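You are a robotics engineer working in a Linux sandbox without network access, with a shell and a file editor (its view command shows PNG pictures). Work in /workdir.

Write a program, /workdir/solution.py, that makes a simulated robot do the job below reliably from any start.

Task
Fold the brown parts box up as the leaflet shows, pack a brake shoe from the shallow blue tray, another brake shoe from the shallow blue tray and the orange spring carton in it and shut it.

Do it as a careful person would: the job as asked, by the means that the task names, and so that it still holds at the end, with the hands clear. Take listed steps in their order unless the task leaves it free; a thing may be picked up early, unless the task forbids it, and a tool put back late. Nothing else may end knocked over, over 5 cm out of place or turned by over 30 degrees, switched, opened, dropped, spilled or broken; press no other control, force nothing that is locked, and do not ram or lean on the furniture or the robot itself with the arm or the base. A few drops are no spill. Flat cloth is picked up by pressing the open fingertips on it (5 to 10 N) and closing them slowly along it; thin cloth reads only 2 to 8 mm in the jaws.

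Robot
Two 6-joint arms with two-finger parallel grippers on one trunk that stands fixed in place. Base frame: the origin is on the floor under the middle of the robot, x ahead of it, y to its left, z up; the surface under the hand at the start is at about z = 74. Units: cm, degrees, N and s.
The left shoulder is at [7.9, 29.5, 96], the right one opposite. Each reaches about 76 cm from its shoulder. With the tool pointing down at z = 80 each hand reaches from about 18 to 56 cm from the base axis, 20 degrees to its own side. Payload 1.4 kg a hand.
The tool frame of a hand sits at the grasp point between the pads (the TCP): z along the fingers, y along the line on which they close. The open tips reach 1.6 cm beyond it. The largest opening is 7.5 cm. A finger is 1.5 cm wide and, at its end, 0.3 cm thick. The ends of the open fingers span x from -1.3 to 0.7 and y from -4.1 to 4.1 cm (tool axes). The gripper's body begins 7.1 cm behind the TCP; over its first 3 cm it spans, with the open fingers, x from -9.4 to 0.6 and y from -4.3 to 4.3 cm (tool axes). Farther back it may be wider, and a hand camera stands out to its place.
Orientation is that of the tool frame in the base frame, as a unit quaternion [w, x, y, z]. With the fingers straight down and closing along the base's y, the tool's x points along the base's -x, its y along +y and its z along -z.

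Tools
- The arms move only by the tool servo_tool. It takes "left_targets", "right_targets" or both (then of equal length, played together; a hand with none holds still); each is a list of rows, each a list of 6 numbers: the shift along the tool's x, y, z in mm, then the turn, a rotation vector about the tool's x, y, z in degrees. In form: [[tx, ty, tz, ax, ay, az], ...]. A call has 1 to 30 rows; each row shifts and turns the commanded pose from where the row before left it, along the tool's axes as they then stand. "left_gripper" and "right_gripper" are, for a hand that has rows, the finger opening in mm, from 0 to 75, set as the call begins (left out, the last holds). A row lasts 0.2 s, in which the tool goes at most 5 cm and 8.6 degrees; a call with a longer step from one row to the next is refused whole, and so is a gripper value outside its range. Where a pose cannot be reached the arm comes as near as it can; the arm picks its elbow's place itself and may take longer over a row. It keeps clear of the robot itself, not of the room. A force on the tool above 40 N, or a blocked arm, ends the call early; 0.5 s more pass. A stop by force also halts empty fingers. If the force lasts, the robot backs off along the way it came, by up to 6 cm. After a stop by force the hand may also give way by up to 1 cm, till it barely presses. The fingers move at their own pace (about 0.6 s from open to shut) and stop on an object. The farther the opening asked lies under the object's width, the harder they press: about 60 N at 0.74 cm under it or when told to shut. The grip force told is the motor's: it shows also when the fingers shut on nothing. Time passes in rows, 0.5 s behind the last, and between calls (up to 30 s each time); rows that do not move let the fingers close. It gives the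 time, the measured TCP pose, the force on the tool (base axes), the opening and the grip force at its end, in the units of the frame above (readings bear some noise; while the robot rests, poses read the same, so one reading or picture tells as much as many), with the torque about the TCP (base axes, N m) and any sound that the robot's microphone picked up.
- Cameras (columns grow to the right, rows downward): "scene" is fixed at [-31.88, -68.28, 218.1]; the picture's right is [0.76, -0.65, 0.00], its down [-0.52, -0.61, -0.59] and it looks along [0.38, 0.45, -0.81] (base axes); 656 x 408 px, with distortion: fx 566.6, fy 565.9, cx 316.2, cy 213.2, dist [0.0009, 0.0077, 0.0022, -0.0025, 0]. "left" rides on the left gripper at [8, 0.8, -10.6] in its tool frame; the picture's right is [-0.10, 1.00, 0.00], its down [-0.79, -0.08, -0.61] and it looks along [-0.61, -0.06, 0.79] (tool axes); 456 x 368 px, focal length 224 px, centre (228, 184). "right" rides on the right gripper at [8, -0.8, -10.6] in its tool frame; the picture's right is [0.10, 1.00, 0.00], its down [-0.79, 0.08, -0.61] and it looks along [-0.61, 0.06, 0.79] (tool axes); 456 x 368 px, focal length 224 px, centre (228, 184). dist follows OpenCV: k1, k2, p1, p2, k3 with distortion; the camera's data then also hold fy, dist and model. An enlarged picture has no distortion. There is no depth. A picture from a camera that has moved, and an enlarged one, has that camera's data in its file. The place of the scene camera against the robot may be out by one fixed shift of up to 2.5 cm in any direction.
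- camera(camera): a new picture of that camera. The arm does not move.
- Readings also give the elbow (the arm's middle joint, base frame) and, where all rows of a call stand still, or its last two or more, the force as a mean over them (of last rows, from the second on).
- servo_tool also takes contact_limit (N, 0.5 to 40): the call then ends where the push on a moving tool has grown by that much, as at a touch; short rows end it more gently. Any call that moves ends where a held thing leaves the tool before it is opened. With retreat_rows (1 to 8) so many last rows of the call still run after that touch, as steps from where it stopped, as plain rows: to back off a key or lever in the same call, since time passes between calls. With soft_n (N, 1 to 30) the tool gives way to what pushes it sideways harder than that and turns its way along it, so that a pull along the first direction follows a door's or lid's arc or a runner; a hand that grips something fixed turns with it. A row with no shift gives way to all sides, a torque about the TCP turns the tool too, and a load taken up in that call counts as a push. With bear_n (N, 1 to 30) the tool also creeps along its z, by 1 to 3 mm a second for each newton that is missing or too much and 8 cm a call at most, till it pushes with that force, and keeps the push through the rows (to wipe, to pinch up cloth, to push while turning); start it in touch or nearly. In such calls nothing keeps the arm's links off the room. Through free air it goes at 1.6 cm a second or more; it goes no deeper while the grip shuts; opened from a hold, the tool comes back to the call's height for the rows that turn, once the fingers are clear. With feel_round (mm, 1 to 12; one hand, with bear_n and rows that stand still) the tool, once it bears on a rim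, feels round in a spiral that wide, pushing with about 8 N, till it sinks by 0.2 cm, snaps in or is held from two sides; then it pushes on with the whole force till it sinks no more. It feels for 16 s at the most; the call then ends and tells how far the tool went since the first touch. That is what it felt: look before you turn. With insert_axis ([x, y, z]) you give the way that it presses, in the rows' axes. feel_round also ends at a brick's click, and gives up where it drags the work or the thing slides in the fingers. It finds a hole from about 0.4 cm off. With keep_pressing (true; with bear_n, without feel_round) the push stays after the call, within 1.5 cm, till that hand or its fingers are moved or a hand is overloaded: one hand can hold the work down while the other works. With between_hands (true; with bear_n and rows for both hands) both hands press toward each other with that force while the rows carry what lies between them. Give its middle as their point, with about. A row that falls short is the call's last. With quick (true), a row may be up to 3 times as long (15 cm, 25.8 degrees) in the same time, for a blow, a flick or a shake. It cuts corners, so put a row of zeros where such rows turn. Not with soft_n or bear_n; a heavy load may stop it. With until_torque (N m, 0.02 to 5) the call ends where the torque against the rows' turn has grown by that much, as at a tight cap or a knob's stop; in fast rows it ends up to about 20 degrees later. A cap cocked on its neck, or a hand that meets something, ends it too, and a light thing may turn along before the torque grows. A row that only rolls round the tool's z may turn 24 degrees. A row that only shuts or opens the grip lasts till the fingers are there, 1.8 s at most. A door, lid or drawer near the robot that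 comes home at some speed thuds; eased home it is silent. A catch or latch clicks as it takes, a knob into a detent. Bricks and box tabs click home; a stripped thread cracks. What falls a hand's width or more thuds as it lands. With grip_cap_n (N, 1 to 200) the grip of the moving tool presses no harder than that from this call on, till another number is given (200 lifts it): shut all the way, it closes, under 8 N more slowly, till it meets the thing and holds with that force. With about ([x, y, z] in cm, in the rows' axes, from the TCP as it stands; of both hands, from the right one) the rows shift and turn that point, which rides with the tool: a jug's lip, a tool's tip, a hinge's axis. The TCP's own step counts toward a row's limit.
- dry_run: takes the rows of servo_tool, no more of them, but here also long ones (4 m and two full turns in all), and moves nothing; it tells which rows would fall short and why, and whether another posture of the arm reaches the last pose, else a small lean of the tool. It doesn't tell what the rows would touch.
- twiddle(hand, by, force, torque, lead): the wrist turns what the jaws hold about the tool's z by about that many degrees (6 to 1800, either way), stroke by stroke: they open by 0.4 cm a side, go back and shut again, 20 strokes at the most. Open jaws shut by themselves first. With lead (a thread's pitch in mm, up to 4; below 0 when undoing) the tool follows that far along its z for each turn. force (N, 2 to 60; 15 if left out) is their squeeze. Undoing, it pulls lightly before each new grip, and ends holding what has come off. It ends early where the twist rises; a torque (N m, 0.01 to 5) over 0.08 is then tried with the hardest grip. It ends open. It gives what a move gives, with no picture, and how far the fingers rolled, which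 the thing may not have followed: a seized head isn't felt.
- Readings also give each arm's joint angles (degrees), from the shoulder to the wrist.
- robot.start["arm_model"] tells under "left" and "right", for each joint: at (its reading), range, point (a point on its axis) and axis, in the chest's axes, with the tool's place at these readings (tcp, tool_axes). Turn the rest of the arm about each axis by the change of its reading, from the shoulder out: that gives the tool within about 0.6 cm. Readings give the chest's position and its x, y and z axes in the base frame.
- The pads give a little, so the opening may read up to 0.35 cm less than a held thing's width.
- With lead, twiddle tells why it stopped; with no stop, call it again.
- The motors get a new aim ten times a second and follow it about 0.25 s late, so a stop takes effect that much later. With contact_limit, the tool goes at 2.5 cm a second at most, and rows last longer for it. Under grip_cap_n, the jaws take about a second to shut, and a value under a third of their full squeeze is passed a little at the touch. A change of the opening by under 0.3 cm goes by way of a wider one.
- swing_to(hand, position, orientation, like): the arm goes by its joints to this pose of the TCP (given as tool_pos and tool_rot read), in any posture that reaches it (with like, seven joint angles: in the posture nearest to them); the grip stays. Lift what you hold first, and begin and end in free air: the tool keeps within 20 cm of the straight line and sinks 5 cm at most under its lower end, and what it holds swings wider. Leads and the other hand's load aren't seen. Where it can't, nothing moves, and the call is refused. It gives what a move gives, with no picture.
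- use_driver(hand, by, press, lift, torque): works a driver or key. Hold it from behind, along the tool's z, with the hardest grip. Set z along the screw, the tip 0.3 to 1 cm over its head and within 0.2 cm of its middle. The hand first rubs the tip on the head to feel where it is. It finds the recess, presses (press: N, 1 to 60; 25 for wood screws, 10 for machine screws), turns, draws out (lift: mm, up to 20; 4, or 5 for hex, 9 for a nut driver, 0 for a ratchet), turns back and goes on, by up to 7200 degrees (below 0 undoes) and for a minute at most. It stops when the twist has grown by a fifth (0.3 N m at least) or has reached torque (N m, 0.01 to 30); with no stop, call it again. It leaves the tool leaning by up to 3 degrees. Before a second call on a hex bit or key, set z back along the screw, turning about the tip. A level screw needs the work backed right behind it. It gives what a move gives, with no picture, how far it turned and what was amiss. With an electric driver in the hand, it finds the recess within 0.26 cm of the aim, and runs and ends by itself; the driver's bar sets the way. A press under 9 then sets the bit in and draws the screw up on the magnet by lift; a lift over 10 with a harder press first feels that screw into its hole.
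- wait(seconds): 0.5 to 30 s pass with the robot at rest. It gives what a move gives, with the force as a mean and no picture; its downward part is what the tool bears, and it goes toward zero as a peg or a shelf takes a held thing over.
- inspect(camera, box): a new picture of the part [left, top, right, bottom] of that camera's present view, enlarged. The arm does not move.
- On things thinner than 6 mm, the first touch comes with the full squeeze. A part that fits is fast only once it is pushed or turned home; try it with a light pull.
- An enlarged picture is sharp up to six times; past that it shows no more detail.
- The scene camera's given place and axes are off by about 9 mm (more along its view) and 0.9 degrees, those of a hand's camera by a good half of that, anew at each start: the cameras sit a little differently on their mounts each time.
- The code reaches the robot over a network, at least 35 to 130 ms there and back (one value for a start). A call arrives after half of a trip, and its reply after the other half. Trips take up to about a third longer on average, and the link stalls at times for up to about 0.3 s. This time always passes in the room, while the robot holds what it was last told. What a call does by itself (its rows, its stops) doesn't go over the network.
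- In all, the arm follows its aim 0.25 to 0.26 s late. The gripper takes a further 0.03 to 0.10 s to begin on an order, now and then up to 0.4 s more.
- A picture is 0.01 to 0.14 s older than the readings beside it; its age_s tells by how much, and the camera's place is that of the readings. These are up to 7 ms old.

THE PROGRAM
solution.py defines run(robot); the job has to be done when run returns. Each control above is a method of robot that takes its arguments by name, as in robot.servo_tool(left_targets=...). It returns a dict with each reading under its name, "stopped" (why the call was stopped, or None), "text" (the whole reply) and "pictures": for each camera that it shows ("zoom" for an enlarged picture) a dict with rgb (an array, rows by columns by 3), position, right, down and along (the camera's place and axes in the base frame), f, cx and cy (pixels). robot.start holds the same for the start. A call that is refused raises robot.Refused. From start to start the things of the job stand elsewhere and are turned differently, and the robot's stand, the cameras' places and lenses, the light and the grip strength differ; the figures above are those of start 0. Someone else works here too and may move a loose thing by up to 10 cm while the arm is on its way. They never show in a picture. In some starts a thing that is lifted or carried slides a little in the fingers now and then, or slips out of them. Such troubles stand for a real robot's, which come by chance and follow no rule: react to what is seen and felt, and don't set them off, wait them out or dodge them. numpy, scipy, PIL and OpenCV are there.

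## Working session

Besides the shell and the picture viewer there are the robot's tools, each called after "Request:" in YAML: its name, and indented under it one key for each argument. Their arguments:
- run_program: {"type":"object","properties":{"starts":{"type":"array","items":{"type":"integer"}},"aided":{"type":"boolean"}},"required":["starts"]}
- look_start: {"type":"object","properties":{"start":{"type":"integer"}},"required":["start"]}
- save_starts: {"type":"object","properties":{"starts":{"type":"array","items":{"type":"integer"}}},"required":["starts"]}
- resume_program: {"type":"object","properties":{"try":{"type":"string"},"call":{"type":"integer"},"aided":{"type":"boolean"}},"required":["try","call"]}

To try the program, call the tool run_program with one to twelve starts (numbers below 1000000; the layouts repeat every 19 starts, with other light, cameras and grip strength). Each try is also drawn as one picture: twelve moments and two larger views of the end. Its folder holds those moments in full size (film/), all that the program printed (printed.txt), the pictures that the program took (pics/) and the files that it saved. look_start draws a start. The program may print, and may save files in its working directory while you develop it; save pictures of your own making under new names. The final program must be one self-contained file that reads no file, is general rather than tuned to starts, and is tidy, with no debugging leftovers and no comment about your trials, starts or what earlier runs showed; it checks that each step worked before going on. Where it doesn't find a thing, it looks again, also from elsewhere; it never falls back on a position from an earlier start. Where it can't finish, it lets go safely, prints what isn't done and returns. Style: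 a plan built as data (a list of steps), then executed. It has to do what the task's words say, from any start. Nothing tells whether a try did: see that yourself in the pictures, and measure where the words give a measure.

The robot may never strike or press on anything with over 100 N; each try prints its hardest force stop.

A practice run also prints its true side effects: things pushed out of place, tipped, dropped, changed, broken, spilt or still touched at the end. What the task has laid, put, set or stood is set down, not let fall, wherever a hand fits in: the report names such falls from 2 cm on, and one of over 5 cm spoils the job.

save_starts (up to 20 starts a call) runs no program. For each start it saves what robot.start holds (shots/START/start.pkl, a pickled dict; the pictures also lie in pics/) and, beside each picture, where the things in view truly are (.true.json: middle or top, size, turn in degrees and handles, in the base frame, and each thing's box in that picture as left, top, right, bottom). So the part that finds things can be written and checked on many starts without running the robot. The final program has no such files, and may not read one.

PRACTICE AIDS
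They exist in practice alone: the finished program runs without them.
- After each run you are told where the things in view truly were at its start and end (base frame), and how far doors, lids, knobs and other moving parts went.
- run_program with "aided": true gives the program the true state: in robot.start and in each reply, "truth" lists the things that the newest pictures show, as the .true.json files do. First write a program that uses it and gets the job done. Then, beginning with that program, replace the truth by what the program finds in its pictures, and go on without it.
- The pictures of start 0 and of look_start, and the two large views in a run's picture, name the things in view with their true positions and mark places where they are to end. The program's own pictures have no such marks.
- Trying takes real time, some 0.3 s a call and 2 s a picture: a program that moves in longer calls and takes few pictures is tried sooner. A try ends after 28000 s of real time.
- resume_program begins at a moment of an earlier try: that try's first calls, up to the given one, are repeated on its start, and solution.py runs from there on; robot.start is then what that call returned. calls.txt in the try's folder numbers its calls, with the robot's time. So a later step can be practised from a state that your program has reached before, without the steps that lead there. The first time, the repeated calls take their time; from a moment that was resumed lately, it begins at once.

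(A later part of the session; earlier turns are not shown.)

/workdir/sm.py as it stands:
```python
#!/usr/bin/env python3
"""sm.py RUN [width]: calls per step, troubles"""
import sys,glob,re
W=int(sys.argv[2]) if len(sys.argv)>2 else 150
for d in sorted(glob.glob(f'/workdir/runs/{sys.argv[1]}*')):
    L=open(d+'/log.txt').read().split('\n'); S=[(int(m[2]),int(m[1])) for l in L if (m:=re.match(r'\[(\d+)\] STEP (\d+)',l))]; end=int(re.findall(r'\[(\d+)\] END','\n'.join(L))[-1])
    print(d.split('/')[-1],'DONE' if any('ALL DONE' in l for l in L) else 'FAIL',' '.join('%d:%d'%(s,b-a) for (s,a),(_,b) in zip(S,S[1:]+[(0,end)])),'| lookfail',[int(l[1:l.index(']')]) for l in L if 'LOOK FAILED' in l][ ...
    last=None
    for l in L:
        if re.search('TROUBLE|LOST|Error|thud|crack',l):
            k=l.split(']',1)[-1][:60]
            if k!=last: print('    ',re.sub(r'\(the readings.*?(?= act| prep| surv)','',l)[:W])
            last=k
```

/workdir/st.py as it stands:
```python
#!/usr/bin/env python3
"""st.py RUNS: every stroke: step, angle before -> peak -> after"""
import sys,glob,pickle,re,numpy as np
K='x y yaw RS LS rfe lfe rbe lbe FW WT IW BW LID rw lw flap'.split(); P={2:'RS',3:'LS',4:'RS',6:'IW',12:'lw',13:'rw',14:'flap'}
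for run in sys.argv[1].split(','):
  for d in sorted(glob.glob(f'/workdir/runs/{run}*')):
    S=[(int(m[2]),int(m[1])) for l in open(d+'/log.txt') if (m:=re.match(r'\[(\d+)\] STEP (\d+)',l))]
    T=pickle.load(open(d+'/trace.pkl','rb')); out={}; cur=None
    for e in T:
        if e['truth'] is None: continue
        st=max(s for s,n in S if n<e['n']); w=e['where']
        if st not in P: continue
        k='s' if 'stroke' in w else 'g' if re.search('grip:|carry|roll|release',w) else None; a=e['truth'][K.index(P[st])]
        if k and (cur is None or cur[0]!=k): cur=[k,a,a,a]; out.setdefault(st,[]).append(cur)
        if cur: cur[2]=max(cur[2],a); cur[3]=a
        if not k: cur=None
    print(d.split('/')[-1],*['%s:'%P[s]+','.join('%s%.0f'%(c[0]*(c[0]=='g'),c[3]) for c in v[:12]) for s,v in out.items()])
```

Request:
run_program:
  starts: [76,78,82,84,86,87,91,92,94]
  aided: true

```text
start 76: the program ran to its end; ended at 1354 s after 671 calls; force stops 0; side effects: none; picture: runs/094_start76/film.png
truly, at the start (base frame, cm): brown parts box middle [37.0, 21.1, 74.1], turned 15.0 degrees; brake shoe middle [42.2, -13.0, 75.4], turned -86.0 degrees; brown parts box inside top [37.0, 21.2, 74.3], turned 15.0 degrees; brake shoe middle [32.7, -13.1, 75.4], turned -93.0 degrees; orange spring carton middle [23.2, -13.2, 75.4], turned -93.0 degrees; shallow blue tray middle [32.7, -13.1, 74.5], turned -89.0 degrees; brown parts box left side middle [25.2, 18.0, 74.1], turned to 0.0 degrees (shut 90.0, open 0.0); brown parts box left front ear middle [28.2, 6.6, 74.1], turned to -0.0 degrees (shut 90.0, open 0.0); brown parts box inner wall middle [41.4, 4.2, 74.1], turned to -0.0 degrees (shut 90.0, open 0.0); brown parts box front wall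 middle [40.0, 9.7, 74.1], turned to -0.0 degrees (shut 90.0, open 0.0); brown parts box wall top middle [40.7, 6.9, 74.1], turned to -0.0 degrees (shut 90.0, open 0.0); brown parts box left back ear middle [22.3, 29.3, 74.1], turned to 0.0 degrees (shut 90.0, open 0.0); brown parts box back wall middle [34.1, 32.4, 74.1], turned to -0.0 degrees (shut 90.0, open 0.0); brown parts box right side middle [48.9, 24.1, 74.1], turned to 0.0 degrees (shut 90.0, open 0.0); brown parts box right front ear middle [51.8, 12.8, 74.1], turned to -0.0 degrees (shut 90.0, open 0.0); brown parts box right back ear middle [45.9, 35.4, 74.1], turned to 0.0 degrees (shut 90.0, open 0.0)
truly, at the end (base frame, cm): brown parts box middle [35.2, 13.9, 74.1], turned -4.0 degrees; brown parts box inside top [35.3, 14.1, 74.3], turned -4.0 degrees; brown parts box back wall middle [35.9, 23.2, 76.7], turned to 87.7 degrees (shut 90.0, open 0.0); brown parts box lid middle [35.3, 14.6, 78.9], turned to 94.5 degrees (shut 90.0, open 0.0); shallow blue tray middle [32.7, -13.1, 74.5], turned -89.0 degrees; brown parts box left lid wing middle [26.1, 15.0, 76.9], turned to 89.6 degrees (shut 90.0, open 0.0); brown parts box wall top middle [34.6, 5.1, 79.3], turned to 80.8 degrees (shut 90.0, open 0.0); brown parts box left side middle [25.6, 14.6, 76.7], turned to 89.6 degrees (shut 90.0, open 0.0); brown parts box right side middle [44.9, 13.2, 76.7], turned to 89.6 degrees (shut 90.0, open 0.0); brown parts box front wall middle [34.6, 4.8, 76.7], turned to 89.6 degrees (shut 90.0, open 0.0); brown parts box inner wall middle [34.6, 5.4, 76.8], turned to 99.5 degrees (shut 90.0, open 0.0); brown parts box left front ear middle [27.9, 5.6, 76.7], turned to 89.6 degrees (shut 90.0, open 0.0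); brown parts box right front ear middle [41.3, 4.6, 76.7], turned to 89.6 degrees (shut 90.0, open 0.0); box leaflet middle [64.9, 11.4, 87.3], turned -78.0 degrees; green t-shirt middle [30.6, -48.3, 79.3], its own corners (two of the hem, then the upper outer ends) [[37.1, -47.4, 74.6], [35.9, -44.8, 74.5], [39.2, -48.5, 74.5], [32.7, -37.6, 79.8]], the middle of its top edge [27.3, -44.6, 84.7], 11% lying open; large white tub middle [43.5, -49.0, 78.2], turned -90.0 degrees
truly, parts that move: brown parts box left side turns from 90 (shut) to 0 (open) degrees: 0 at the start, 0 to 150.1 on the way, 89.6 at the end; brown parts box left front ear turns from 90 (shut) to 0 (open) degrees: -0 at the start, -36.3 to 131.6 on the way, 89.6 at the end; brown parts box inner wall turns from 90 (shut) to 0 (open) degrees: -0 at the start, -0 to 125.2 on the way, 99.5 at the end; brown parts box front wall turns from 90 (shut) to 0 (open) degrees: -0 at the start, -0.8 to 90.6 on the way, 89.6 at the end; brown parts box wall top turns from 90 (shut) to 0 (open) degrees: -0 at the start, -1.3 to 82.3 on the way, 80.8 at the end; brown parts box left back ear turns from 90 (shut) to 0 (open) degrees: 0 at the start, -36.8 to 147.6 on the way, 89.7 at the end; brown parts box back wall turns from 90 (shut) to 0 (open) degrees: -0 at the start, -0.6 to 90.5 on the way, 87.7 at the end; brown parts box right side turns from 90 (shut) to 0 (open) degrees: 0 at the start, 0 to 153 on the way, 89.6 at the end

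start 78: the program ran to its end; ended at 1161 s after 585 calls; force stops 0; side effects: none; picture: runs/094_start78/film.png
truly, at the start (base frame, cm): brown parts box middle [38.5, 23.3, 74.1], turned 3.0 degrees; brake shoe middle [33.9, -11.4, 75.4], turned -106.0 degrees; brown parts box inside top [38.5, 23.4, 74.3], turned 3.0 degrees; brake shoe middle [43.2, -13.3, 75.4], turned -99.0 degrees; orange spring carton middle [24.6, -9.4, 75.4], turned -106.0 degrees; shallow blue tray middle [33.9, -11.4, 74.5], turned -102.0 degrees; brown parts box left side middle [26.4, 22.6, 74.1], turned to 0.0 degrees (shut 90.0, open 0.0); brown parts box inner wall middle [39.6, 5.9, 74.1], turned to -0.0 degrees (shut 90.0, open 0.0); brown parts box left front ear middle [27.0, 10.8, 74.1], turned to -0.0 degrees (shut 90.0, open 0.0); brown parts box front wall middle [39.2, 11.6, 74.1], turned to -0.0 degrees (shut 90.0, open 0.0); brown parts box wall top middle [39.4, 8.7, 74.1], turned to -0.0 degrees (shut 90.0, open 0.0); brown parts box left back ear middle [25.7, 34.2, 74.1], turned to 0.0 degrees (shut 90.0, open 0.0); brown parts box back wall middle [37.9, 35.0, 74.1], turned to -0.0 degrees (shut 90.0, open 0.0); brown parts box right side middle [50.7, 24.0, 74.1], turned to 0.0 degrees (shut 90.0, open 0.0); brown parts box right front ear middle [51.4, 12.2, 74.1], turned to -0.0 degrees (shut 90.0, open 0.0); brown parts box right back ear middle [50.1, 35.6, 74.1], turned to 0.0 degrees (shut 90.0, open 0.0)
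truly, at the end (base frame, cm): brown parts box middle [34.4, 13.3, 74.1], turned -5.0 degrees; brown parts box inside top [34.4, 13.5, 74.3], turned -5.0 degrees; brown parts box back wall middle [35.1, 22.5, 76.7], turned to 87.6 degrees (shut 90.0, open 0.0); brown parts box lid middle [34.4, 14.0, 78.9], turned to 94.5 degrees (shut 90.0, open 0.0); shallow blue tray middle [33.9, -11.4, 74.5], turned -102.0 degrees; brown parts box left lid wing middle [25.2, 14.5, 76.9], turned to 89.4 degrees (shut 90.0, open 0.0); brown parts box wall top middle [33.6, 4.5, 79.3], turned to 83.1 degrees (shut 90.0, open 0.0); brown parts box right side middle [44.0, 12.5, 76.7], turned to 89.6 degrees (shut 90.0, open 0.0); brown parts box left side middle [24.7, 14.1, 76.7], turned to 89.6 degrees (shut 90.0, open 0.0); brown parts box front wall middle [33.6, 4.1, 76.7], turned to 89.5 degrees (shut 90.0, open 0.0); brown parts box inner wall middle [33.7, 4.8, 76.8], turned to 96.1 degrees (shut 90.0, open 0.0); brown parts box left front ear middle [26.9, 5.0, 76.7], turned to 89.6 degrees (shut 90.0, open 0.0); brown parts box lid flap middle [33.7, 5.3, 76.5], turned to 85.2 degrees (shut 90.0, open 0.0); box leaflet middle [67.6, 16.0, 87.3], turned -99.0 degrees; green t-shirt middle [30.6, -48.3, 79.3], its own corners (two of the hem, then the upper outer ends) [[37.1, -47.4, 74.6], [35.9, -44.8, 74.5], [39.2, -48.5, 74.5], [32.7, -37.6, 79.8]], the middle of its top edge [27.3, -44.6, 84.7], 11% lying open; large white tub middle [43.5, -49.0, 78.2], turned -90.0 degrees
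truly, parts that move: brown parts box left side turns from 90 (shut) to 0 (open) degrees: 0 at the start, 0 to 150 on the way, 89.6 at the end; brown parts box inner wall turns from 90 (shut) to 0 (open) degrees: -0 at the start, -0 to 125.9 on the way, 96.1 at the end; brown parts box left front ear turns from 90 (shut) to 0 (open) degrees: -0 at the start, -41.8 to 132.9 on the way, 89.6 at the end; brown parts box front wall turns from 90 (shut) to 0 (open) degrees: -0 at the start, -0.8 to 90.6 on the way, 89.5 at the end; brown parts box wall top turns from 90 (shut) to 0 (open) degrees: -0 at the start, -0.8 to 84.4 on the way, 83.1 at the end; brown parts box left back ear turns from 90 (shut) to 0 (open) degrees: 0 at the start, -41.7 to 147.5 on the way, 89.7 at the end; brown parts box back wall turns from 90 (shut) to 0 (open) degrees: -0 at the start, -0.7 to 90.5 on the way, 87.6 at the end; brown parts box right side turns from 90 (shut) to 0 (open) degrees: 0 at the start, 0 to 152.9 on the way, 89.6 at the end

start 82: the program ran to its end; ended at 1142 s after 577 calls; force stops 0; side effects: none; picture: runs/094_start82/film.png
truly, at the start (base frame, cm): brown parts box middle [35.8, 14.8, 74.1], turned 21.0 degrees; brake shoe middle [31.6, -23.0, 75.4], turned -96.0 degrees; brown parts box inside top [35.7, 15.0, 74.3], turned 21.0 degrees; brake shoe middle [41.1, -23.3, 75.4], turned -89.0 degrees; orange spring carton middle [22.2, -22.6, 75.4], turned -96.0 degrees; shallow blue tray middle [31.7, -23.0, 74.5], turned -92.0 degrees; brown parts box left side middle [24.4, 10.5, 74.1], turned to 0.0 degrees (shut 90.0, open 0.0); brown parts box front wall middle [40.0, 3.9, 74.1], turned to -0.0 degrees (shut 90.0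, open 0.0); brown parts box left front ear middle [28.6, -0.5, 74.1], turned to -0.0 degrees (shut 90.0, open 0.0); brown parts box back wall middle [31.6, 25.8, 74.1], turned to -0.0 degrees (shut 90.0, open 0.0); brown parts box left back ear middle [20.2, 21.4, 74.1], turned to 0.0 degrees (shut 90.0, open 0.0); brown parts box wall top middle [41.0, 1.2, 74.1], turned to -0.0 degrees (shut 90.0, open 0.0); brown parts box inner wall middle [42.0, -1.5, 74.1], turned to -0.0 degrees (shut 90.0, open 0.0); brown parts box right side middle [47.2, 19.2, 74.1], turned to 0.0 degrees (shut 90.0, open 0.0); brown parts box right front ear middle [51.4, 8.2, 74.1], turned to -0.0 degrees (shut 90.0, open 0.0); brown parts box right back ear middle [43.0, 30.1, 74.1], turned to 0.0 degrees (shut 90.0, open 0.0)
truly, at the end (base frame, cm): brown parts box middle [34.6, 14.9, 74.1], turned -4.0 degrees; brown parts box inside top [34.6, 15.1, 74.3], turned -4.0 degrees; brown parts box back wall middle [35.2, 24.2, 76.7], turned to 87.7 degrees (shut 90.0, open 0.0); brown parts box lid middle [34.7, 15.6, 78.9], turned to 94.5 degrees (shut 90.0, open 0.0); shallow blue tray middle [31.6, -23.0, 74.5], turned -92.0 degrees; brown parts box left lid wing middle [25.4, 16.0, 76.9], turned to 89.3 degrees (shut 90.0, open 0.0); brown parts box left side middle [25.0, 15.5, 76.7], turned to 89.6 degrees (shut 90.0, open 0.0); brown parts box right side middle [44.3, 14.3, 76.7], turned to 89.6 degrees (shut 90.0, open 0.0); brown parts box wall top middle [34.1, 6.1, 79.3], turned to 84.2 degrees (shut 90.0, open 0.0); brown parts box front wall middle [34.0, 5.8, 76.7], turned to 89.5 degrees (shut 90.0, open 0.0); brown parts box inner wall middle [34.1, 6.5, 76.8], turned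 to 95.0 degrees (shut 90.0, open 0.0); brown parts box left front ear middle [27.3, 6.5, 76.7], turned to 89.6 degrees (shut 90.0, open 0.0); brown parts box lid flap middle [34.1, 6.9, 76.5], turned to 85.2 degrees (shut 90.0, open 0.0); box leaflet middle [68.7, 7.1, 87.3], turned -83.0 degrees
truly, parts that move: brown parts box left side turns from 90 (shut) to 0 (open) degrees: 0 at the start, 0 to 149.7 on the way, 89.6 at the end; brown parts box front wall turns from 90 (shut) to 0 (open) degrees: -0 at the start, -0.8 to 90.7 on the way, 89.5 at the end; brown parts box left front ear turns from 90 (shut) to 0 (open) degrees: -0 at the start, -34.5 to 133 on the way, 89.6 at the end; brown parts box back wall turns from 90 (shut) to 0 (open) degrees: -0 at the start, -1.6 to 90.5 on the way, 87.7 at the end; brown parts box left back ear turns from 90 (shut) to 0 (open) degrees: 0 at the start, -35 to 147.7 on the way, 89.7 at the end; brown parts box wall top turns from 90 (shut) to 0 (open) degrees: -0 at the start, -0.6 to 85.6 on the way, 84.2 at the end; brown parts box inner wall turns from 90 (shut) to 0 (open) degrees: -0 at the start, -0 to 124.1 on the way, 95 at the end; brown parts box right side turns from 90 (shut) to 0 (open) degrees: 0 at the start, 0 to 152.9 on the way, 89.6 at the end

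start 84: the program ran to its end; ended at 1214 s after 636 calls; force stops 0; side effects: none; picture: runs/094_start84/film.png
truly, at the start (base frame, cm): brown parts box middle [37.4, 15.0, 74.1], turned 16.0 degrees; brake shoe middle [49.1, -21.3, 75.4], turned -85.0 degrees; brown parts box inside top [37.4, 15.2, 74.3], turned 16.0 degrees; brake shoe middle [58.5, -19.8, 75.4], turned -78.0 degrees; orange spring carton middle [39.7, -22.7, 75.4], turned -85.0 degrees; brown parts box left side middle [25.7, 11.6, 74.1], turned to 0.0 degrees (shut 90.0, open 0.0); brown parts box left front ear middle [29.0, 0.3, 74.1], turned to -0.0 degrees (shut 90.0, open 0.0); brown parts box front wall middle [40.7, 3.8, 74.1], turned to -0.0 degrees (shut 90.0, open 0.0); green t-shirt middle [35.5, -58.3, 79.3], its own corners (two of the hem, then the upper outer ends) [[42.1, -57.4, 74.6], [40.9, -54.8, 74.5], [44.2, -58.5, 74.5], [37.7, -47.7, 79.8]], the middle of its top edge [32.3, -54.6, 84.7], 11% lying open; brown parts box left back ear middle [22.4, 22.8, 74.1], turned to 0.0 degrees (shut 90.0, open 0.0); brown parts box back wall middle [34.1, 26.3, 74.1], turned to -0.0 degrees (shut 90.0, open 0.0); brown parts box wall top middle [41.5, 1.0, 74.1], turned to -0.0 degrees (shut 90.0, open 0.0); brown parts box inner wall middle [42.3, -1.7, 74.1], turned to -0.0 degrees (shut 90.0, open 0.0); brown parts box right side middle [49.1, 18.5, 74.1], turned to 0.0 degrees (shut 90.0, open 0.0); brown parts box right front ear middle [52.4, 7.2, 74.1], turned to -0.0 degrees (shut 90.0, open 0.0); brown parts box right back ear middle [45.8, 29.7, 74.1], turned to 0.0 degrees (shut 90.0, open 0.0)
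truly, at the end (base frame, cm): brown parts box middle [34.7, 13.1, 74.1], turned -4.0 degrees; brown parts box inside top [34.8, 13.3, 74.3], turned -4.0 degrees; brown parts box back wall middle [35.4, 22.4, 76.7], turned to 87.7 degrees (shut 90.0, open 0.0); brown parts box lid middle [34.8, 13.8, 78.9], turned to 94.5 degrees (shut 90.0, open 0.0); brown parts box wall top middle [34.1, 4.3, 79.3], turned to 84.7 degrees (shut 90.0, open 0.0); brown parts box left side middle [25.1, 13.8, 76.7], turned to 89.6 degrees (shut 90.0, open 0.0); brown parts box right side middle [44.4, 12.4, 76.7], turned to 89.6 degrees (shut 90.0, open 0.0); brown parts box front wall middle [34.1, 4.0, 76.7], turned to 89.5 degrees (shut 90.0, open 0.0); brown parts box inner wall middle [34.1, 4.7, 76.8], turned to 94.5 degrees (shut 90.0, open 0.0); brown parts box left front ear middle [27.4, 4.8, 76.7], turned to 89.6 degrees (shut 90.0, open 0.0); brown parts box right front ear middle [40.8, 3.8, 76.7], turned to 89.6 degrees (shut 90.0, open 0.0); shallow blue tray middle [49.1, -21.3, 74.5], turned -81.0 degrees; box leaflet middle [68.2, 18.1, 87.3], turned -79.0 degrees
truly, parts that move: brown parts box left side turns from 90 (shut) to 0 (open) degrees: 0 at the start, 0 to 150.3 on the way, 89.6 at the end; brown parts box left front ear turns from 90 (shut) to 0 (open) degrees: -0 at the start, -36.9 to 133.1 on the way, 89.6 at the end; brown parts box front wall turns from 90 (shut) to 0 (open) degrees: -0 at the start, -0.6 to 90.6 on the way, 89.5 at the end; brown parts box left back ear turns from 90 (shut) to 0 (open) degrees: 0 at the start, -37.4 to 147 on the way, 89.6 at the end; brown parts box back wall turns from 90 (shut) to 0 (open) degrees: -0 at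 the start, -1.8 to 90.5 on the way, 87.7 at the end; brown parts box wall top turns from 90 (shut) to 0 (open) degrees: -0 at the start, -0.6 to 85.6 on the way, 84.7 at the end; brown parts box inner wall turns from 90 (shut) to 0 (open) degrees: -0 at the start, -0 to 123.4 on the way, 94.5 at the end; brown parts box right side turns from 90 (shut) to 0 (open) degrees: 0 at the start, 0 to 152.9 on the way, 89.6 at the end

start 86: the program ran to its end; ended at 1204 s after 590 calls; force stops 0; side effects: none; picture: runs/094_start86/film.png
truly, at the start (base frame, cm): brown parts box middle [30.0, 10.1, 74.1], turned 13.0 degrees; brake shoe middle [37.7, -29.0, 75.4], turned -97.0 degrees; brown parts box inside top [30.0, 10.3, 74.3], turned 13.0 degrees; brake shoe middle [47.2, -29.5, 75.4], turned -90.0 degrees; orange spring carton middle [28.2, -28.5, 75.4], turned -97.0 degrees; shallow blue tray middle [37.7, -29.0, 74.5], turned -93.0 degrees; brown parts box front wall middle [32.6, -1.4, 74.1], turned to -0.0 degrees (shut 90.0, open 0.0); brown parts box right side middle [41.9, 12.8, 74.1], turned to 0.0 degrees (shut 90.0, open 0.0); brown parts box wall top middle [33.3, -4.2, 74.1], turned to -0.0 degrees (shut 90.0, open 0.0); brown parts box right front ear middle [44.5, 1.3, 74.1], turned to -0.0 degrees (shut 90.0, open 0.0); brown parts box back wall middle [27.4, 21.5, 74.1], turned to -0.0 degrees (shut 90.0, open 0.0); brown parts box left side middle [18.1, 7.4, 74.1], turned to 0.0 degrees (shut 90.0, open 0.0); brown parts box inner wall middle [33.9, -6.9, 74.1], turned to -0.0 degrees (shut 90.0, open 0.0); brown parts box left front ear middle [20.7, -4.1, 74.1], turned to -0.0 degrees (shut 90.0, open 0.0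); brown parts box right back ear middle [39.3, 24.2, 74.1], turned to 0.0 degrees (shut 90.0, open 0.0); brown parts box left back ear middle [15.5, 18.8, 74.1], turned to 0.0 degrees (shut 90.0, open 0.0)
truly, at the end (base frame, cm): brown parts box middle [35.5, 14.4, 74.1], turned -3.0 degrees; brown parts box inside top [35.5, 14.5, 74.3], turned -3.0 degrees; brown parts box back wall middle [35.9, 23.6, 76.7], turned to 87.6 degrees (shut 90.0, open 0.0); brown parts box lid middle [35.5, 15.1, 78.9], turned to 94.5 degrees (shut 90.0, open 0.0); brown parts box right side middle [45.1, 13.9, 76.7], turned to 89.6 degrees (shut 90.0, open 0.0); brown parts box left side middle [25.8, 14.8, 76.7], turned to 89.6 degrees (shut 90.0, open 0.0); brown parts box wall top middle [35.0, 5.5, 79.3], turned to 81.0 degrees (shut 90.0, open 0.0); brown parts box front wall middle [35.0, 5.2, 76.7], turned to 89.6 degrees (shut 90.0, open 0.0); shallow blue tray middle [37.7, -29.0, 74.5], turned -93.0 degrees; brown parts box inner wall middle [35.1, 5.8, 76.8], turned to 99.4 degrees (shut 90.0, open 0.0); brown parts box left front ear middle [28.3, 5.9, 76.7], turned to 89.6 degrees (shut 90.0, open 0.0); box leaflet middle [66.6, 5.4, 87.3], turned -70.0 degrees
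truly, parts that move: brown parts box front wall turns from 90 (shut) to 0 (open) degrees: -0 at the start, -1.2 to 90.6 on the way, 89.6 at the end; brown parts box right side turns from 90 (shut) to 0 (open) degrees: 0 at the start, 0 to 152.7 on the way, 89.6 at the end; brown parts box wall top turns from 90 (shut) to 0 (open) degrees: -0 at the start, -0.7 to 82.2 on the way, 81 at the end; brown parts box right front ear turns from 90 (shut) to 0 (open) degrees: -0 at the start, -46.5 to 146.9 on the way, 89.6 at the end; brown parts box back wall turns from 90 (shut) to 0 (open) degrees: -0 at the start, -1.5 to 90.5 on the way, 87.6 at the end; brown parts box left side turns from 90 (shut) to 0 (open) degrees: 0 at the start, 0 to 150 on the way, 89.6 at the end; brown parts box inner wall turns from 90 (shut) to 0 (open) degrees: -0 at the start, -0 to 125.3 on the way, 99.4 at the end; brown parts box left front ear turns from 90 (shut) to 0 (open) degrees: -0 at the start, -35.9 to 134.9 on the way, 89.6 at the end

start 87: the program ran to its end; ended at 1340 s after 684 calls; force stops 0; side effects: none; picture: runs/094_start87/film.png
truly, at the start (base frame, cm): brown parts box middle [45.2, 24.9, 74.1], turned 31.0 degrees; brake shoe middle [47.0, -11.4, 75.4], turned -106.0 degrees; brown parts box inside top [45.1, 25.0, 74.3], turned 31.0 degrees; brake shoe middle [56.3, -13.4, 75.4], turned -99.0 degrees; orange spring carton middle [37.7, -9.4, 75.4], turned -106.0 degrees; brown parts box left back ear middle [28.7, 28.5, 74.1], turned to 0.0 degrees (shut 90.0, open 0.0); brown parts box left side middle [34.8, 18.5, 74.1], turned to 0.0 degrees (shut 90.0, open 0.0); brown parts box back wall middle [39.1, 34.9, 74.1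], turned to -0.0 degrees (shut 90.0, open 0.0); brown parts box left lid wing middle [23.5, 38.9, 74.1], turned to 0.0 degrees (shut 90.0, open 0.0); brown parts box left front ear middle [40.9, 8.5, 74.1], turned to -0.0 degrees (shut 90.0, open 0.0); green t-shirt middle [45.6, -48.3, 79.3], its own corners (two of the hem, then the upper outer ends) [[52.1, -47.4, 74.6], [50.9, -44.8, 74.5], [54.2, -48.4, 74.5], [47.7, -37.6, 79.8]], the middle of its top edge [42.3, -44.6, 84.7], 11% lying open; brown parts box lid middle [33.2, 44.4, 74.1], turned to -0.0 degrees (shut 90.0, open 0.0); brown parts box front wall middle [51.3, 14.9, 74.1], turned to -0.0 degrees (shut 90.0, open 0.0); brown parts box wall top middle [52.8, 12.4, 74.1], turned to -0.0 degrees (shut 90.0, open 0.0); brown parts box right back ear middle [49.5, 41.2, 74.1], turned to 0.0 degrees (shut 90.0, open 0.0); brown parts box right side middle [55.6, 31.2, 74.1], turned to 0.0 degrees (shut 90.0, open 0.0)
truly, at the end (base frame, cm): brown parts box middle [39.2, 4.5, 74.1], turned -13.0 degrees; brown parts box inside top [39.3, 4.7, 74.3], turned -13.0 degrees; brown parts box back wall middle [41.4, 13.6, 76.7], turned to 87.6 degrees (shut 90.0, open 0.0); brown parts box wall top middle [37.2, -4.1, 79.3], turned to 84.6 degrees (shut 90.0, open 0.0); brown parts box lid middle [39.4, 5.2, 78.9], turned to 94.5 degrees (shut 90.0, open 0.0); brown parts box left front ear middle [30.6, -2.5, 76.7], turned to 89.6 degrees (shut 90.0, open 0.0); brown parts box front wall middle [37.1, -4.4, 76.7], turned to 89.5 degrees (shut 90.0, open 0.0); brown parts box inner wall middle [37.3, -3.7, 76.8], turned to 94.5 degrees (shut 90.0, open 0.0); brown parts box left lid wing middle [30.3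, 7.1, 76.9], turned to 88.0 degrees (shut 90.0, open 0.0); brown parts box left side middle [29.8, 6.8, 76.7], turned to 89.6 degrees (shut 90.0, open 0.0); brown parts box right front ear middle [43.7, -5.6, 76.7], turned to 89.6 degrees (shut 90.0, open 0.0); brown parts box right side middle [48.6, 2.3, 76.7], turned to 89.6 degrees (shut 90.0, open 0.0); shallow blue tray middle [46.9, -15.2, 74.5], turned -98.0 degrees; box leaflet middle [79.3, 27.6, 87.3], turned -102.0 degrees; green t-shirt middle [45.6, -48.3, 79.3], its own corners (two of the hem, then the upper outer ends) [[52.1, -47.4, 74.6], [50.9, -44.8, 74.5], [54.2, -48.4, 74.5], [47.7, -37.6, 79.8]], the middle of its top edge [42.3, -44.6, 84.7], 11% lying open
truly, parts that move: brown parts box left back ear turns from 90 (shut) to 0 (open) degrees: 0 at the start, -38.2 to 146.8 on the way, 89.6 at the end; brown parts box left side turns from 90 (shut) to 0 (open) degrees: 0 at the start, 0 to 150.4 on the way, 89.6 at the end; brown parts box back wall turns from 90 (shut) to 0 (open) degrees: -0 at the start, -1.8 to 90.5 on the way, 87.6 at the end; brown parts box left lid wing turns from 90 (shut) to 0 (open) degrees: 0 at the start, 0 to 151.8 on the way, 88 at the end; brown parts box left front ear turns from 90 (shut) to 0 (open) degrees: -0 at the start, -37.7 to 133.5 on the way, 89.6 at the end; brown parts box lid turns from 90 (shut) to 0 (open) degrees: -0 at the start, -0.6 to 94.5 on the way, 94.5 at the end; brown parts box front wall turns from 90 (shut) to 0 (open) degrees: -0 at the start, -3 to 90.7 on the way, 89.5 at the end; brown parts box wall top turns from 90 (shut) to 0 (open) degrees: -0 at the start, -0.7 to 88.1 on the way, 84.6 at the end

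start 91: the program ran to its end; ended at 1162 s after 567 calls; force stops 0; side effects: none; picture: runs/094_start91/film.png
truly, at the start (base frame, cm): brown parts box middle [28.7, 26.6, 74.1], turned 19.0 degrees; brake shoe middle [30.4, -14.8, 75.4], turned -178.0 degrees; brown parts box inside top [28.6, 26.8, 74.3], turned 19.0 degrees; brake shoe middle [31.4, -24.2, 75.4], turned -171.0 degrees; orange spring carton middle [29.4, -5.4, 75.4], turned -178.0 degrees; shallow blue tray middle [30.4, -14.8, 74.5], turned -174.0 degrees; brown parts box front wall middle [32.5, 15.5, 74.1], turned to -0.0 degrees (shut 90.0, open 0.0); brown parts box wall top middle [33.5, 12.8, 74.1], turned to -0.0 degrees (shut 90.0, open 0.0); brown parts box right side middle [40.2, 30.6, 74.1], turned to 0.0 degrees (shut 90.0, open 0.0); brown parts box inner wall middle [34.4, 10.1, 74.1], turned to 0.0 degrees (shut 90.0, open 0.0); brown parts box right front ear middle [44.0, 19.5, 74.1], turned to -0.0 degrees (shut 90.0, open 0.0); brown parts box left front ear middle [21.0, 11.5, 74.1], turned to -0.0 degrees (shut 90.0, open 0.0); brown parts box left side middle [17.1, 22.6, 74.1], turned to 0.0 degrees (shut 90.0, open 0.0); brown parts box back wall middle [24.8, 37.7, 74.1], turned to -0.0 degrees (shut 90.0, open 0.0); brown parts box right back ear middle [36.4, 41.7, 74.1], turned to 0.0 degrees (shut 90.0, open 0.0); box leaflet middle [65.4, 17.6, 87.3], turned -79.0 degrees
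truly, at the end (base frame, cm): brown parts box middle [33.8, 15.4, 74.1], turned -2.0 degrees; brown parts box inside top [33.8, 15.6, 74.3], turned -2.0 degrees; brown parts box back wall middle [34.1, 24.7, 76.7], turned to 87.6 degrees (shut 90.0, open 0.0); brown parts box lid middle [33.8, 16.1, 78.9], turned to 94.5 degrees (shut 90.0, open 0.0); shallow blue tray middle [30.6, -16.3, 74.5], turned -174.0 degrees; brown parts box right side middle [43.5, 15.1, 76.7], turned to 89.6 degrees (shut 90.0, open 0.0); brown parts box left side middle [24.1, 15.7, 76.7], turned to 89.6 degrees (shut 90.0, open 0.0); brown parts box wall top middle [33.5, 6.6, 79.3], turned to 86.4 degrees (shut 90.0, open 0.0); brown parts box front wall middle [33.5, 6.3, 76.7], turned to 89.5 degrees (shut 90.0, open 0.0); brown parts box inner wall middle [33.5, 6.9, 76.8], turned to 94.1 degrees (shut 90.0, open 0.0); brown parts box left front ear middle [26.8, 6.8, 76.7], turned to 89.6 degrees (shut 90.0, open 0.0); brown parts box right front ear middle [40.3, 6.4, 76.7], turned to 89.6 degrees (shut 90.0, open 0.0); box leaflet middle [65.4, 17.6, 87.3], turned -79.0 degrees; green t-shirt middle [30.5, -48.3, 79.3], its own corners (two of the hem, then the upper outer ends) [[37.1, -47.4, 74.6], [35.9, -44.8, 74.5], [39.2, -48.5, 74.5], [32.7, -37.7, 79.8]], the middle of its top edge [27.3, -44.6, 84.7], 11% lying open; large white tub middle [43.5, -49.0, 78.2], turned -90.0 degrees
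truly, parts that move: brown parts box front wall turns from 90 (shut) to 0 (open) degrees: -0 at the start, -1.2 to 90.6 on the way, 89.5 at the end; brown parts box wall top turns from 90 (shut) to 0 (open) degrees: -0 at the start, -0.6 to 89.3 on the way, 86.4 at the end; brown parts box right side turns from 90 (shut) to 0 (open) degrees: 0 at the start, 0 to 152.7 on the way, 89.6 at the end; brown parts box inner wall turns from 90 (shut) to 0 (open) degrees: 0 at the start, -0.1 to 124.1 on the way, 94.1 at the end; brown parts box right front ear turns from 90 (shut) to 0 (open) degrees: -0 at the start, -46.7 to 147.3 on the way, 89.6 at the end; brown parts box left front ear turns from 90 (shut) to 0 (open) degrees: -0 at the start, -34.3 to 132 on the way, 89.6 at the end; brown parts box left side turns from 90 (shut) to 0 (open) degrees: 0 at the start, 0 to 149.6 on the way, 89.6 at the end; brown parts box back wall turns from 90 (shut) to 0 (open) degrees: -0 at the start, -1.1 to 90.5 on the way, 87.6 at the end

start 92: the program ran to its end; ended at 1356 s after 651 calls; force stops 0; side effects: none; picture: runs/094_start92/film.png
truly, at the start (base frame, cm): brown parts box middle [34.6, 24.8, 74.1], turned -34.0 degrees; brake shoe middle [50.9, -12.8, 75.4], turned -82.0 degrees; brown parts box inside top [34.7, 25.0, 74.3], turned -34.0 degrees; brake shoe middle [41.5, -13.7, 75.4], turned -89.0 degrees; orange spring carton middle [32.0, -14.5, 75.4], turned -89.0 degrees; brown parts box front wall middle [28.1, 15.0, 74.1], turned to -0.0 degrees (shut 90.0, open 0.0); brown parts box right side middle [44.8, 18.1, 74.1], turned to 0.0 degrees (shut 90.0, open 0.0); shallow blue tray middle [41.5, -13.7, 74.5], turned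 -85.0 degrees; brown parts box wall top middle [26.5, 12.6, 74.1], turned to -0.0 degrees (shut 90.0, open 0.0); brown parts box right front ear middle [38.3, 8.3, 74.1], turned to -0.0 degrees (shut 90.0, open 0.0); brown parts box inner wall middle [25.0, 10.3, 74.1], turned to -0.0 degrees (shut 90.0, open 0.0); brown parts box left side middle [24.5, 31.6, 74.1], turned to 0.0 degrees (shut 90.0, open 0.0); brown parts box back wall middle [41.1, 34.6, 74.1], turned to -0.0 degrees (shut 90.0, open 0.0); brown parts box left front ear middle [18.0, 21.8, 74.1], turned to -0.0 degrees (shut 90.0, open 0.0); brown parts box right back ear middle [51.3, 27.8, 74.1], turned to 0.0 degrees (shut 90.0, open 0.0); brown parts box left back ear middle [30.9, 41.3, 74.1], turned to 0.0 degrees (shut 90.0, open 0.0)
truly, at the end (base frame, cm): brown parts box middle [36.0, 12.4, 74.1], turned -2.0 degrees; brown parts box inside top [36.1, 12.6, 74.3], turned -2.0 degrees; brown parts box back wall middle [36.4, 21.8, 76.7], turned to 86.3 degrees (shut 90.0, open 0.0); brown parts box lid middle [36.1, 13.5, 81.3], turned to 79.8 degrees (shut 90.0, open 0.0); brown parts box left lid wing middle [26.8, 13.1, 79.5], turned to 89.0 degrees (shut 90.0, open 0.0); brown parts box right lid wing middle [45.2, 12.4, 79.5], turned to 90.1 degrees (shut 90.0, open 0.0); shallow blue tray middle [41.4, -13.7, 74.5], turned -85.0 degrees; brown parts box lid flap middle [35.8, 4.6, 81.3], turned to 89.0 degrees (shut 90.0, open 0.0); brown parts box left side middle [26.4, 12.8, 76.7], turned to 89.1 degrees (shut 90.0, open 0.0); brown parts box wall top middle [35.7, 3.6, 79.3], turned to 86.8 degrees (shut 90.0, open 0.0); brown parts box right side middle [45.7, 12.1, 76.7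], turned to 89.2 degrees (shut 90.0, open 0.0); brown parts box front wall middle [35.7, 3.3, 76.7], turned to 89.4 degrees (shut 90.0, open 0.0); brown parts box left front ear middle [29.0, 3.9, 76.7], turned to 89.6 degrees (shut 90.0, open 0.0); brown parts box inner wall middle [35.7, 4.0, 76.8], turned to 92.4 degrees (shut 90.0, open 0.0); brown parts box right front ear middle [42.5, 3.4, 76.7], turned to 89.6 degrees (shut 90.0, open 0.0); box leaflet middle [72.9, 22.6, 87.3], turned -89.0 degrees
truly, parts that move: brown parts box front wall turns from 90 (shut) to 0 (open) degrees: -0 at the start, -2 to 90.6 on the way, 89.4 at the end; brown parts box right side turns from 90 (shut) to 0 (open) degrees: 0 at the start, 0 to 153.1 on the way, 89.2 at the end; brown parts box wall top turns from 90 (shut) to 0 (open) degrees: -0 at the start, -0.7 to 87.8 on the way, 86.8 at the end; brown parts box right front ear turns from 90 (shut) to 0 (open) degrees: -0 at the start, -48.1 to 147.5 on the way, 89.6 at the end; brown parts box inner wall turns from 90 (shut) to 0 (open) degrees: -0 at the start, -0 to 125.3 on the way, 92.4 at the end; brown parts box left side turns from 90 (shut) to 0 (open) degrees: 0 at the start, 0 to 150.5 on the way, 89.1 at the end; brown parts box back wall turns from 90 (shut) to 0 (open) degrees: -0 at the start, -1.8 to 90.5 on the way, 86.3 at the end; brown parts box left front ear turns from 90 (shut) to 0 (open) degrees: -0 at the start, -37.9 to 133.1 on the way, 89.6 at the end

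start 94: the program ran to its end; ended at 1142 s after 589 calls; force stops 2, the hardest at 40 N; side effects: none; picture: runs/094_start94/film.png
truly, at the start (base frame, cm): brown parts box middle [40.8, 26.2, 74.1], turned 1.0 degrees; brake shoe middle [54.9, -7.6, 75.4], turned 88.0 degrees; brown parts box inside top [40.8, 26.4, 74.3], turned 1.0 degrees; brake shoe middle [45.4, -7.9, 75.4], turned 95.0 degrees; orange spring carton middle [64.3, -7.3, 75.4], turned 88.0 degrees; green t-shirt middle [40.5, -43.3, 79.3], its own corners (two of the hem, then the upper outer ends) [[47.1, -42.4, 74.6], [45.9, -39.8, 74.5], [49.2, -43.5, 74.5], [42.7, -32.7, 79.8]], the middle of its top edge [37.3, -39.6, 84.7], 11% lying open; large white tub middle [53.5, -44.0, 78.2], turned -90.0 degrees; brown parts box left side middle [28.6, 25.9, 74.1], turned to 0.0 degrees (shut 90.0, open 0.0); brown parts box left front ear middle [28.9, 14.2, 74.1], turned to -0.0 degrees (shut 90.0, open 0.0); brown parts box front wall middle [41.1, 14.5, 74.1], turned to -0.0 degrees (shut 90.0, open 0.0); brown parts box left back ear middle [28.3, 37.6, 74.1], turned to 0.0 degrees (shut 90.0, open 0.0); brown parts box wall top middle [41.2, 11.6, 74.1], turned to -0.0 degrees (shut 90.0, open 0.0); red t-shirt middle [64.3, -43.4, 79.3], its own corners (two of the hem, then the upper outer ends) [[63.4, -36.9, 74.6], [60.8, -38.1, 74.5], [64.5, -34.8, 74.5], [53.7, -41.3, 79.8]], the middle of its top edge [60.6, -46.7, 84.7], 11% lying open; brown parts box back wall middle [40.5, 38.0, 74.1], turned to -0.0 degrees (shut 90.0, open 0.0); brown parts box inner wall middle [41.3, 8.8, 74.1], turned to -0.0 degrees (shut 90.0, open 0.0); brown parts box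 right side middle [53.0, 26.5, 74.1], turned to 0.0 degrees (shut 90.0, open 0.0)
truly, at the end (base frame, cm): brown parts box middle [34.0, 14.7, 74.1], turned -2.0 degrees; brake shoe middle [39.7, 12.7, 75.3], turned 91.0 degrees; brown parts box inside top [34.0, 14.8, 74.3], turned -2.0 degrees; brake shoe middle [34.1, 13.3, 75.3], turned 87.0 degrees; orange spring carton middle [69.5, -6.5, 75.4], turned 92.0 degrees; brown parts box lid flap middle [34.9, 42.1, 89.3], turned to 51.2 degrees (shut 90.0, open 0.0); brown parts box lid middle [34.7, 35.0, 82.2], turned to -0.5 degrees (shut 90.0, open 0.0); brown parts box left lid wing middle [25.4, 34.4, 84.0], turned to 89.9 degrees (shut 90.0, open 0.0); brown parts box right lid wing middle [43.9, 33.8, 84.0], turned to 89.4 degrees (shut 90.0, open 0.0); shallow blue tray middle [55.9, -7.6, 74.5], turned 92.0 degrees; brown parts box wall top middle [33.8, 5.8, 79.3], turned to 87.6 degrees (shut 90.0, open 0.0); brown parts box front wall middle [33.7, 5.5, 76.7], turned to 89.4 degrees (shut 90.0, open 0.0); brown parts box inner wall middle [33.8, 6.2, 76.8], turned to 91.6 degrees (shut 90.0, open 0.0); brown parts box left front ear middle [27.0, 6.0, 76.7], turned to 89.6 degrees (shut 90.0, open 0.0); brown parts box right side middle [43.7, 14.4, 76.7], turned to 89.4 degrees (shut 90.0, open 0.0); brown parts box back wall middle [34.4, 25.9, 75.7], turned to 36.1 degrees (shut 90.0, open 0.0)
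truly, parts that move: brown parts box left side turns from 90 (shut) to 0 (open) degrees: 0 at the start, 0 to 149.9 on the way, 89.1 at the end; brown parts box left front ear turns from 90 (shut) to 0 (open) degrees: -0 at the start, -41.4 to 134.6 on the way, 89.6 at the end; brown parts box front wall turns from 90 (shut) to 0 (open) degrees: -0 at the start, -2.6 to 90.6 on the way, 89.4 at the end; brown parts box left back ear turns from 90 (shut) to 0 (open) degrees: 0 at the start, -41.4 to 146.7 on the way, 87 at the end; brown parts box wall top turns from 90 (shut) to 0 (open) degrees: -0 at the start, -0.7 to 88.5 on the way, 87.6 at the end; brown parts box back wall turns from 90 (shut) to 0 (open) degrees: -0 at the start, -1.8 to 90.5 on the way, 36.1 at the end; brown parts box inner wall turns from 90 (shut) to 0 (open) degrees: -0 at the start, -0 to 124.6 on the way, 91.6 at the end; brown parts box right side turns from 90 (shut) to 0 (open) degrees: 0 at the start, 0 to 153.3 on the way, 89.4 at the end
```

```bash
cd /workdir; ./sm.py 094 190; ./st.py 094
```

```text
094_start76 DONE 0:5 1:23 2:44 3:56 4:45 5:22 6:31 7:14 8:9 9:19 10:25 11:41 12:69 13:84 14:31 15:27 16:21 17:33 18:35 19:37 | lookfail []
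     [578]    LOST 16 [35.  13.6]
     [611]    LOST 28 [39.6 16.3]
094_start78 DONE 0:5 1:23 2:0 3:44 4:56 5:22 6:17 7:14 8:9 9:19 10:25 11:44 12:57 13:84 14:31 15:27 16:21 17:21 18:27 19:39 | lookfail []
094_start82 DONE 0:5 1:23 2:44 3:44 4:42 5:20 6:17 7:14 8:9 9:19 10:25 11:44 12:57 13:44 14:31 15:35 16:21 17:23 18:23 19:37 | lookfail []
094_start84 DONE 0:5 1:23 2:44 3:56 4:42 5:20 6:17 7:14 8:9 9:19 10:25 11:41 12:69 13:84 14:31 15:27 16:25 17:25 18:23 19:37 | lookfail []
094_start86 DONE 0:5 1:25 2:43 3:47 4:42 5:20 6:17 7:14 8:9 9:19 10:25 11:44 12:74 13:44 14:31 15:29 16:23 17:23 18:21 19:35 | lookfail [11, 11]
094_start87 DONE 0:5 1:23 2:0 3:87 4:44 5:22 6:17 7:14 8:10 9:19 10:25 11:41 12:86 13:44 14:31 15:41 16:23 17:34 18:23 19:95 | lookfail [621, 649]
094_start91 DONE 0:5 1:23 2:43 3:44 4:45 5:22 6:17 7:14 8:9 9:19 10:25 11:44 12:57 13:44 14:31 15:27 16:21 17:21 18:21 19:35 | lookfail []
094_start92 FAIL 0:5 1:21 2:44 3:56 4:33 5:22 6:17 7:14 8:9 9:19 10:25 11:44 12:57 13:44 14:31 15:27 16:21 17:21 18:21 19:120 | lookfail []
094_start94 FAIL 0:5 1:23 2:0 3:83 4:56 5:24 6:17 7:14 8:10 9:19 10:25 11:41 12:57 13:55 14:31 15:27 16:23 17:25 18:54 | lookfail []
     [55] TROUBLE the left arm was halted: stopped in row 1 (left hand): the force on the tool passed its limit at 40 N  act:1124>stroke:1019>move:276 [41.2 26.3  1.5] t0 LS=25
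     [404] TROUBLE the left arm was halted: stopped in row 2 (left hand): the force on the tool passed its limit at 40 N  act:1124>stroke:1026>move:276 [35.9 20.  -0.8] t0 RS=89 LS=89 rfe?=90 lfe
     [550] TROUBLE the spring carton lies out of reach act:1560>find:1581>approach:1591>plan:1633 [34.  14.7 -1.8] t0 RS=89 LS?=89 rfe=90 lfe=90 rbe?=88 lbe?=87 FW=89 WT=88 IW=92 BW?=36 rw=89 lw=
094_start76 RS:25,44,g50 LS:25,44,g64,g89 RS:50,g64,g89 IW:13,29 lw:g0,26,45,g64,g90 rw:1,1,27,47,g65,g90 flap:26,46
094_start78 LS:24,44,g89 RS:26,46,g64,g89 IW:21 lw:g0,22,41,g90 rw:0,0,24,45,g63,g90 flap:25,47
094_start82 RS:24,44,g49 LS:23,42,g89 RS:48,g64,g89 IW:20 lw:g0,23,42,g90 rw:24,45,g90 flap:24,44
094_start84 RS:19,41,g49 LS:25,44,g63,g89 RS:50,g63,g89 IW:20 lw:g0,24,44,g64,g90 rw:0,0,25,45,g64,g90 flap:26,46
094_start86 RS:27,43,g50 LS:25,43,g89 RS:49,g64,g89 IW:20 lw:g0,14,36,53,g90 rw:26,46,g90 flap:26,47
094_start87 LS:22,22,38,50,g63,g89 RS:24,44,g89 IW:20 lw:g0,23,40,50,g63,g90 rw:26,46,g90 flap:24,44
094_start91 RS:25,45,g50 LS:24,43,g89 RS:50,g64,g89 IW:20 lw:g0,23,40,g89 rw:25,45,g90 flap:26,46
094_start92 RS:24,45,g50 LS:23,43,g63,g89 RS:49,g89 IW:20 lw:g0,26,45,g89 rw:21,42,g90 flap:26,46
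094_start94 LS:23,25,41,48,g89 RS:25,44,g64,g89 IW:21 lw:g0,24,43,g90 rw:27,46,g89 flap:25,46
```

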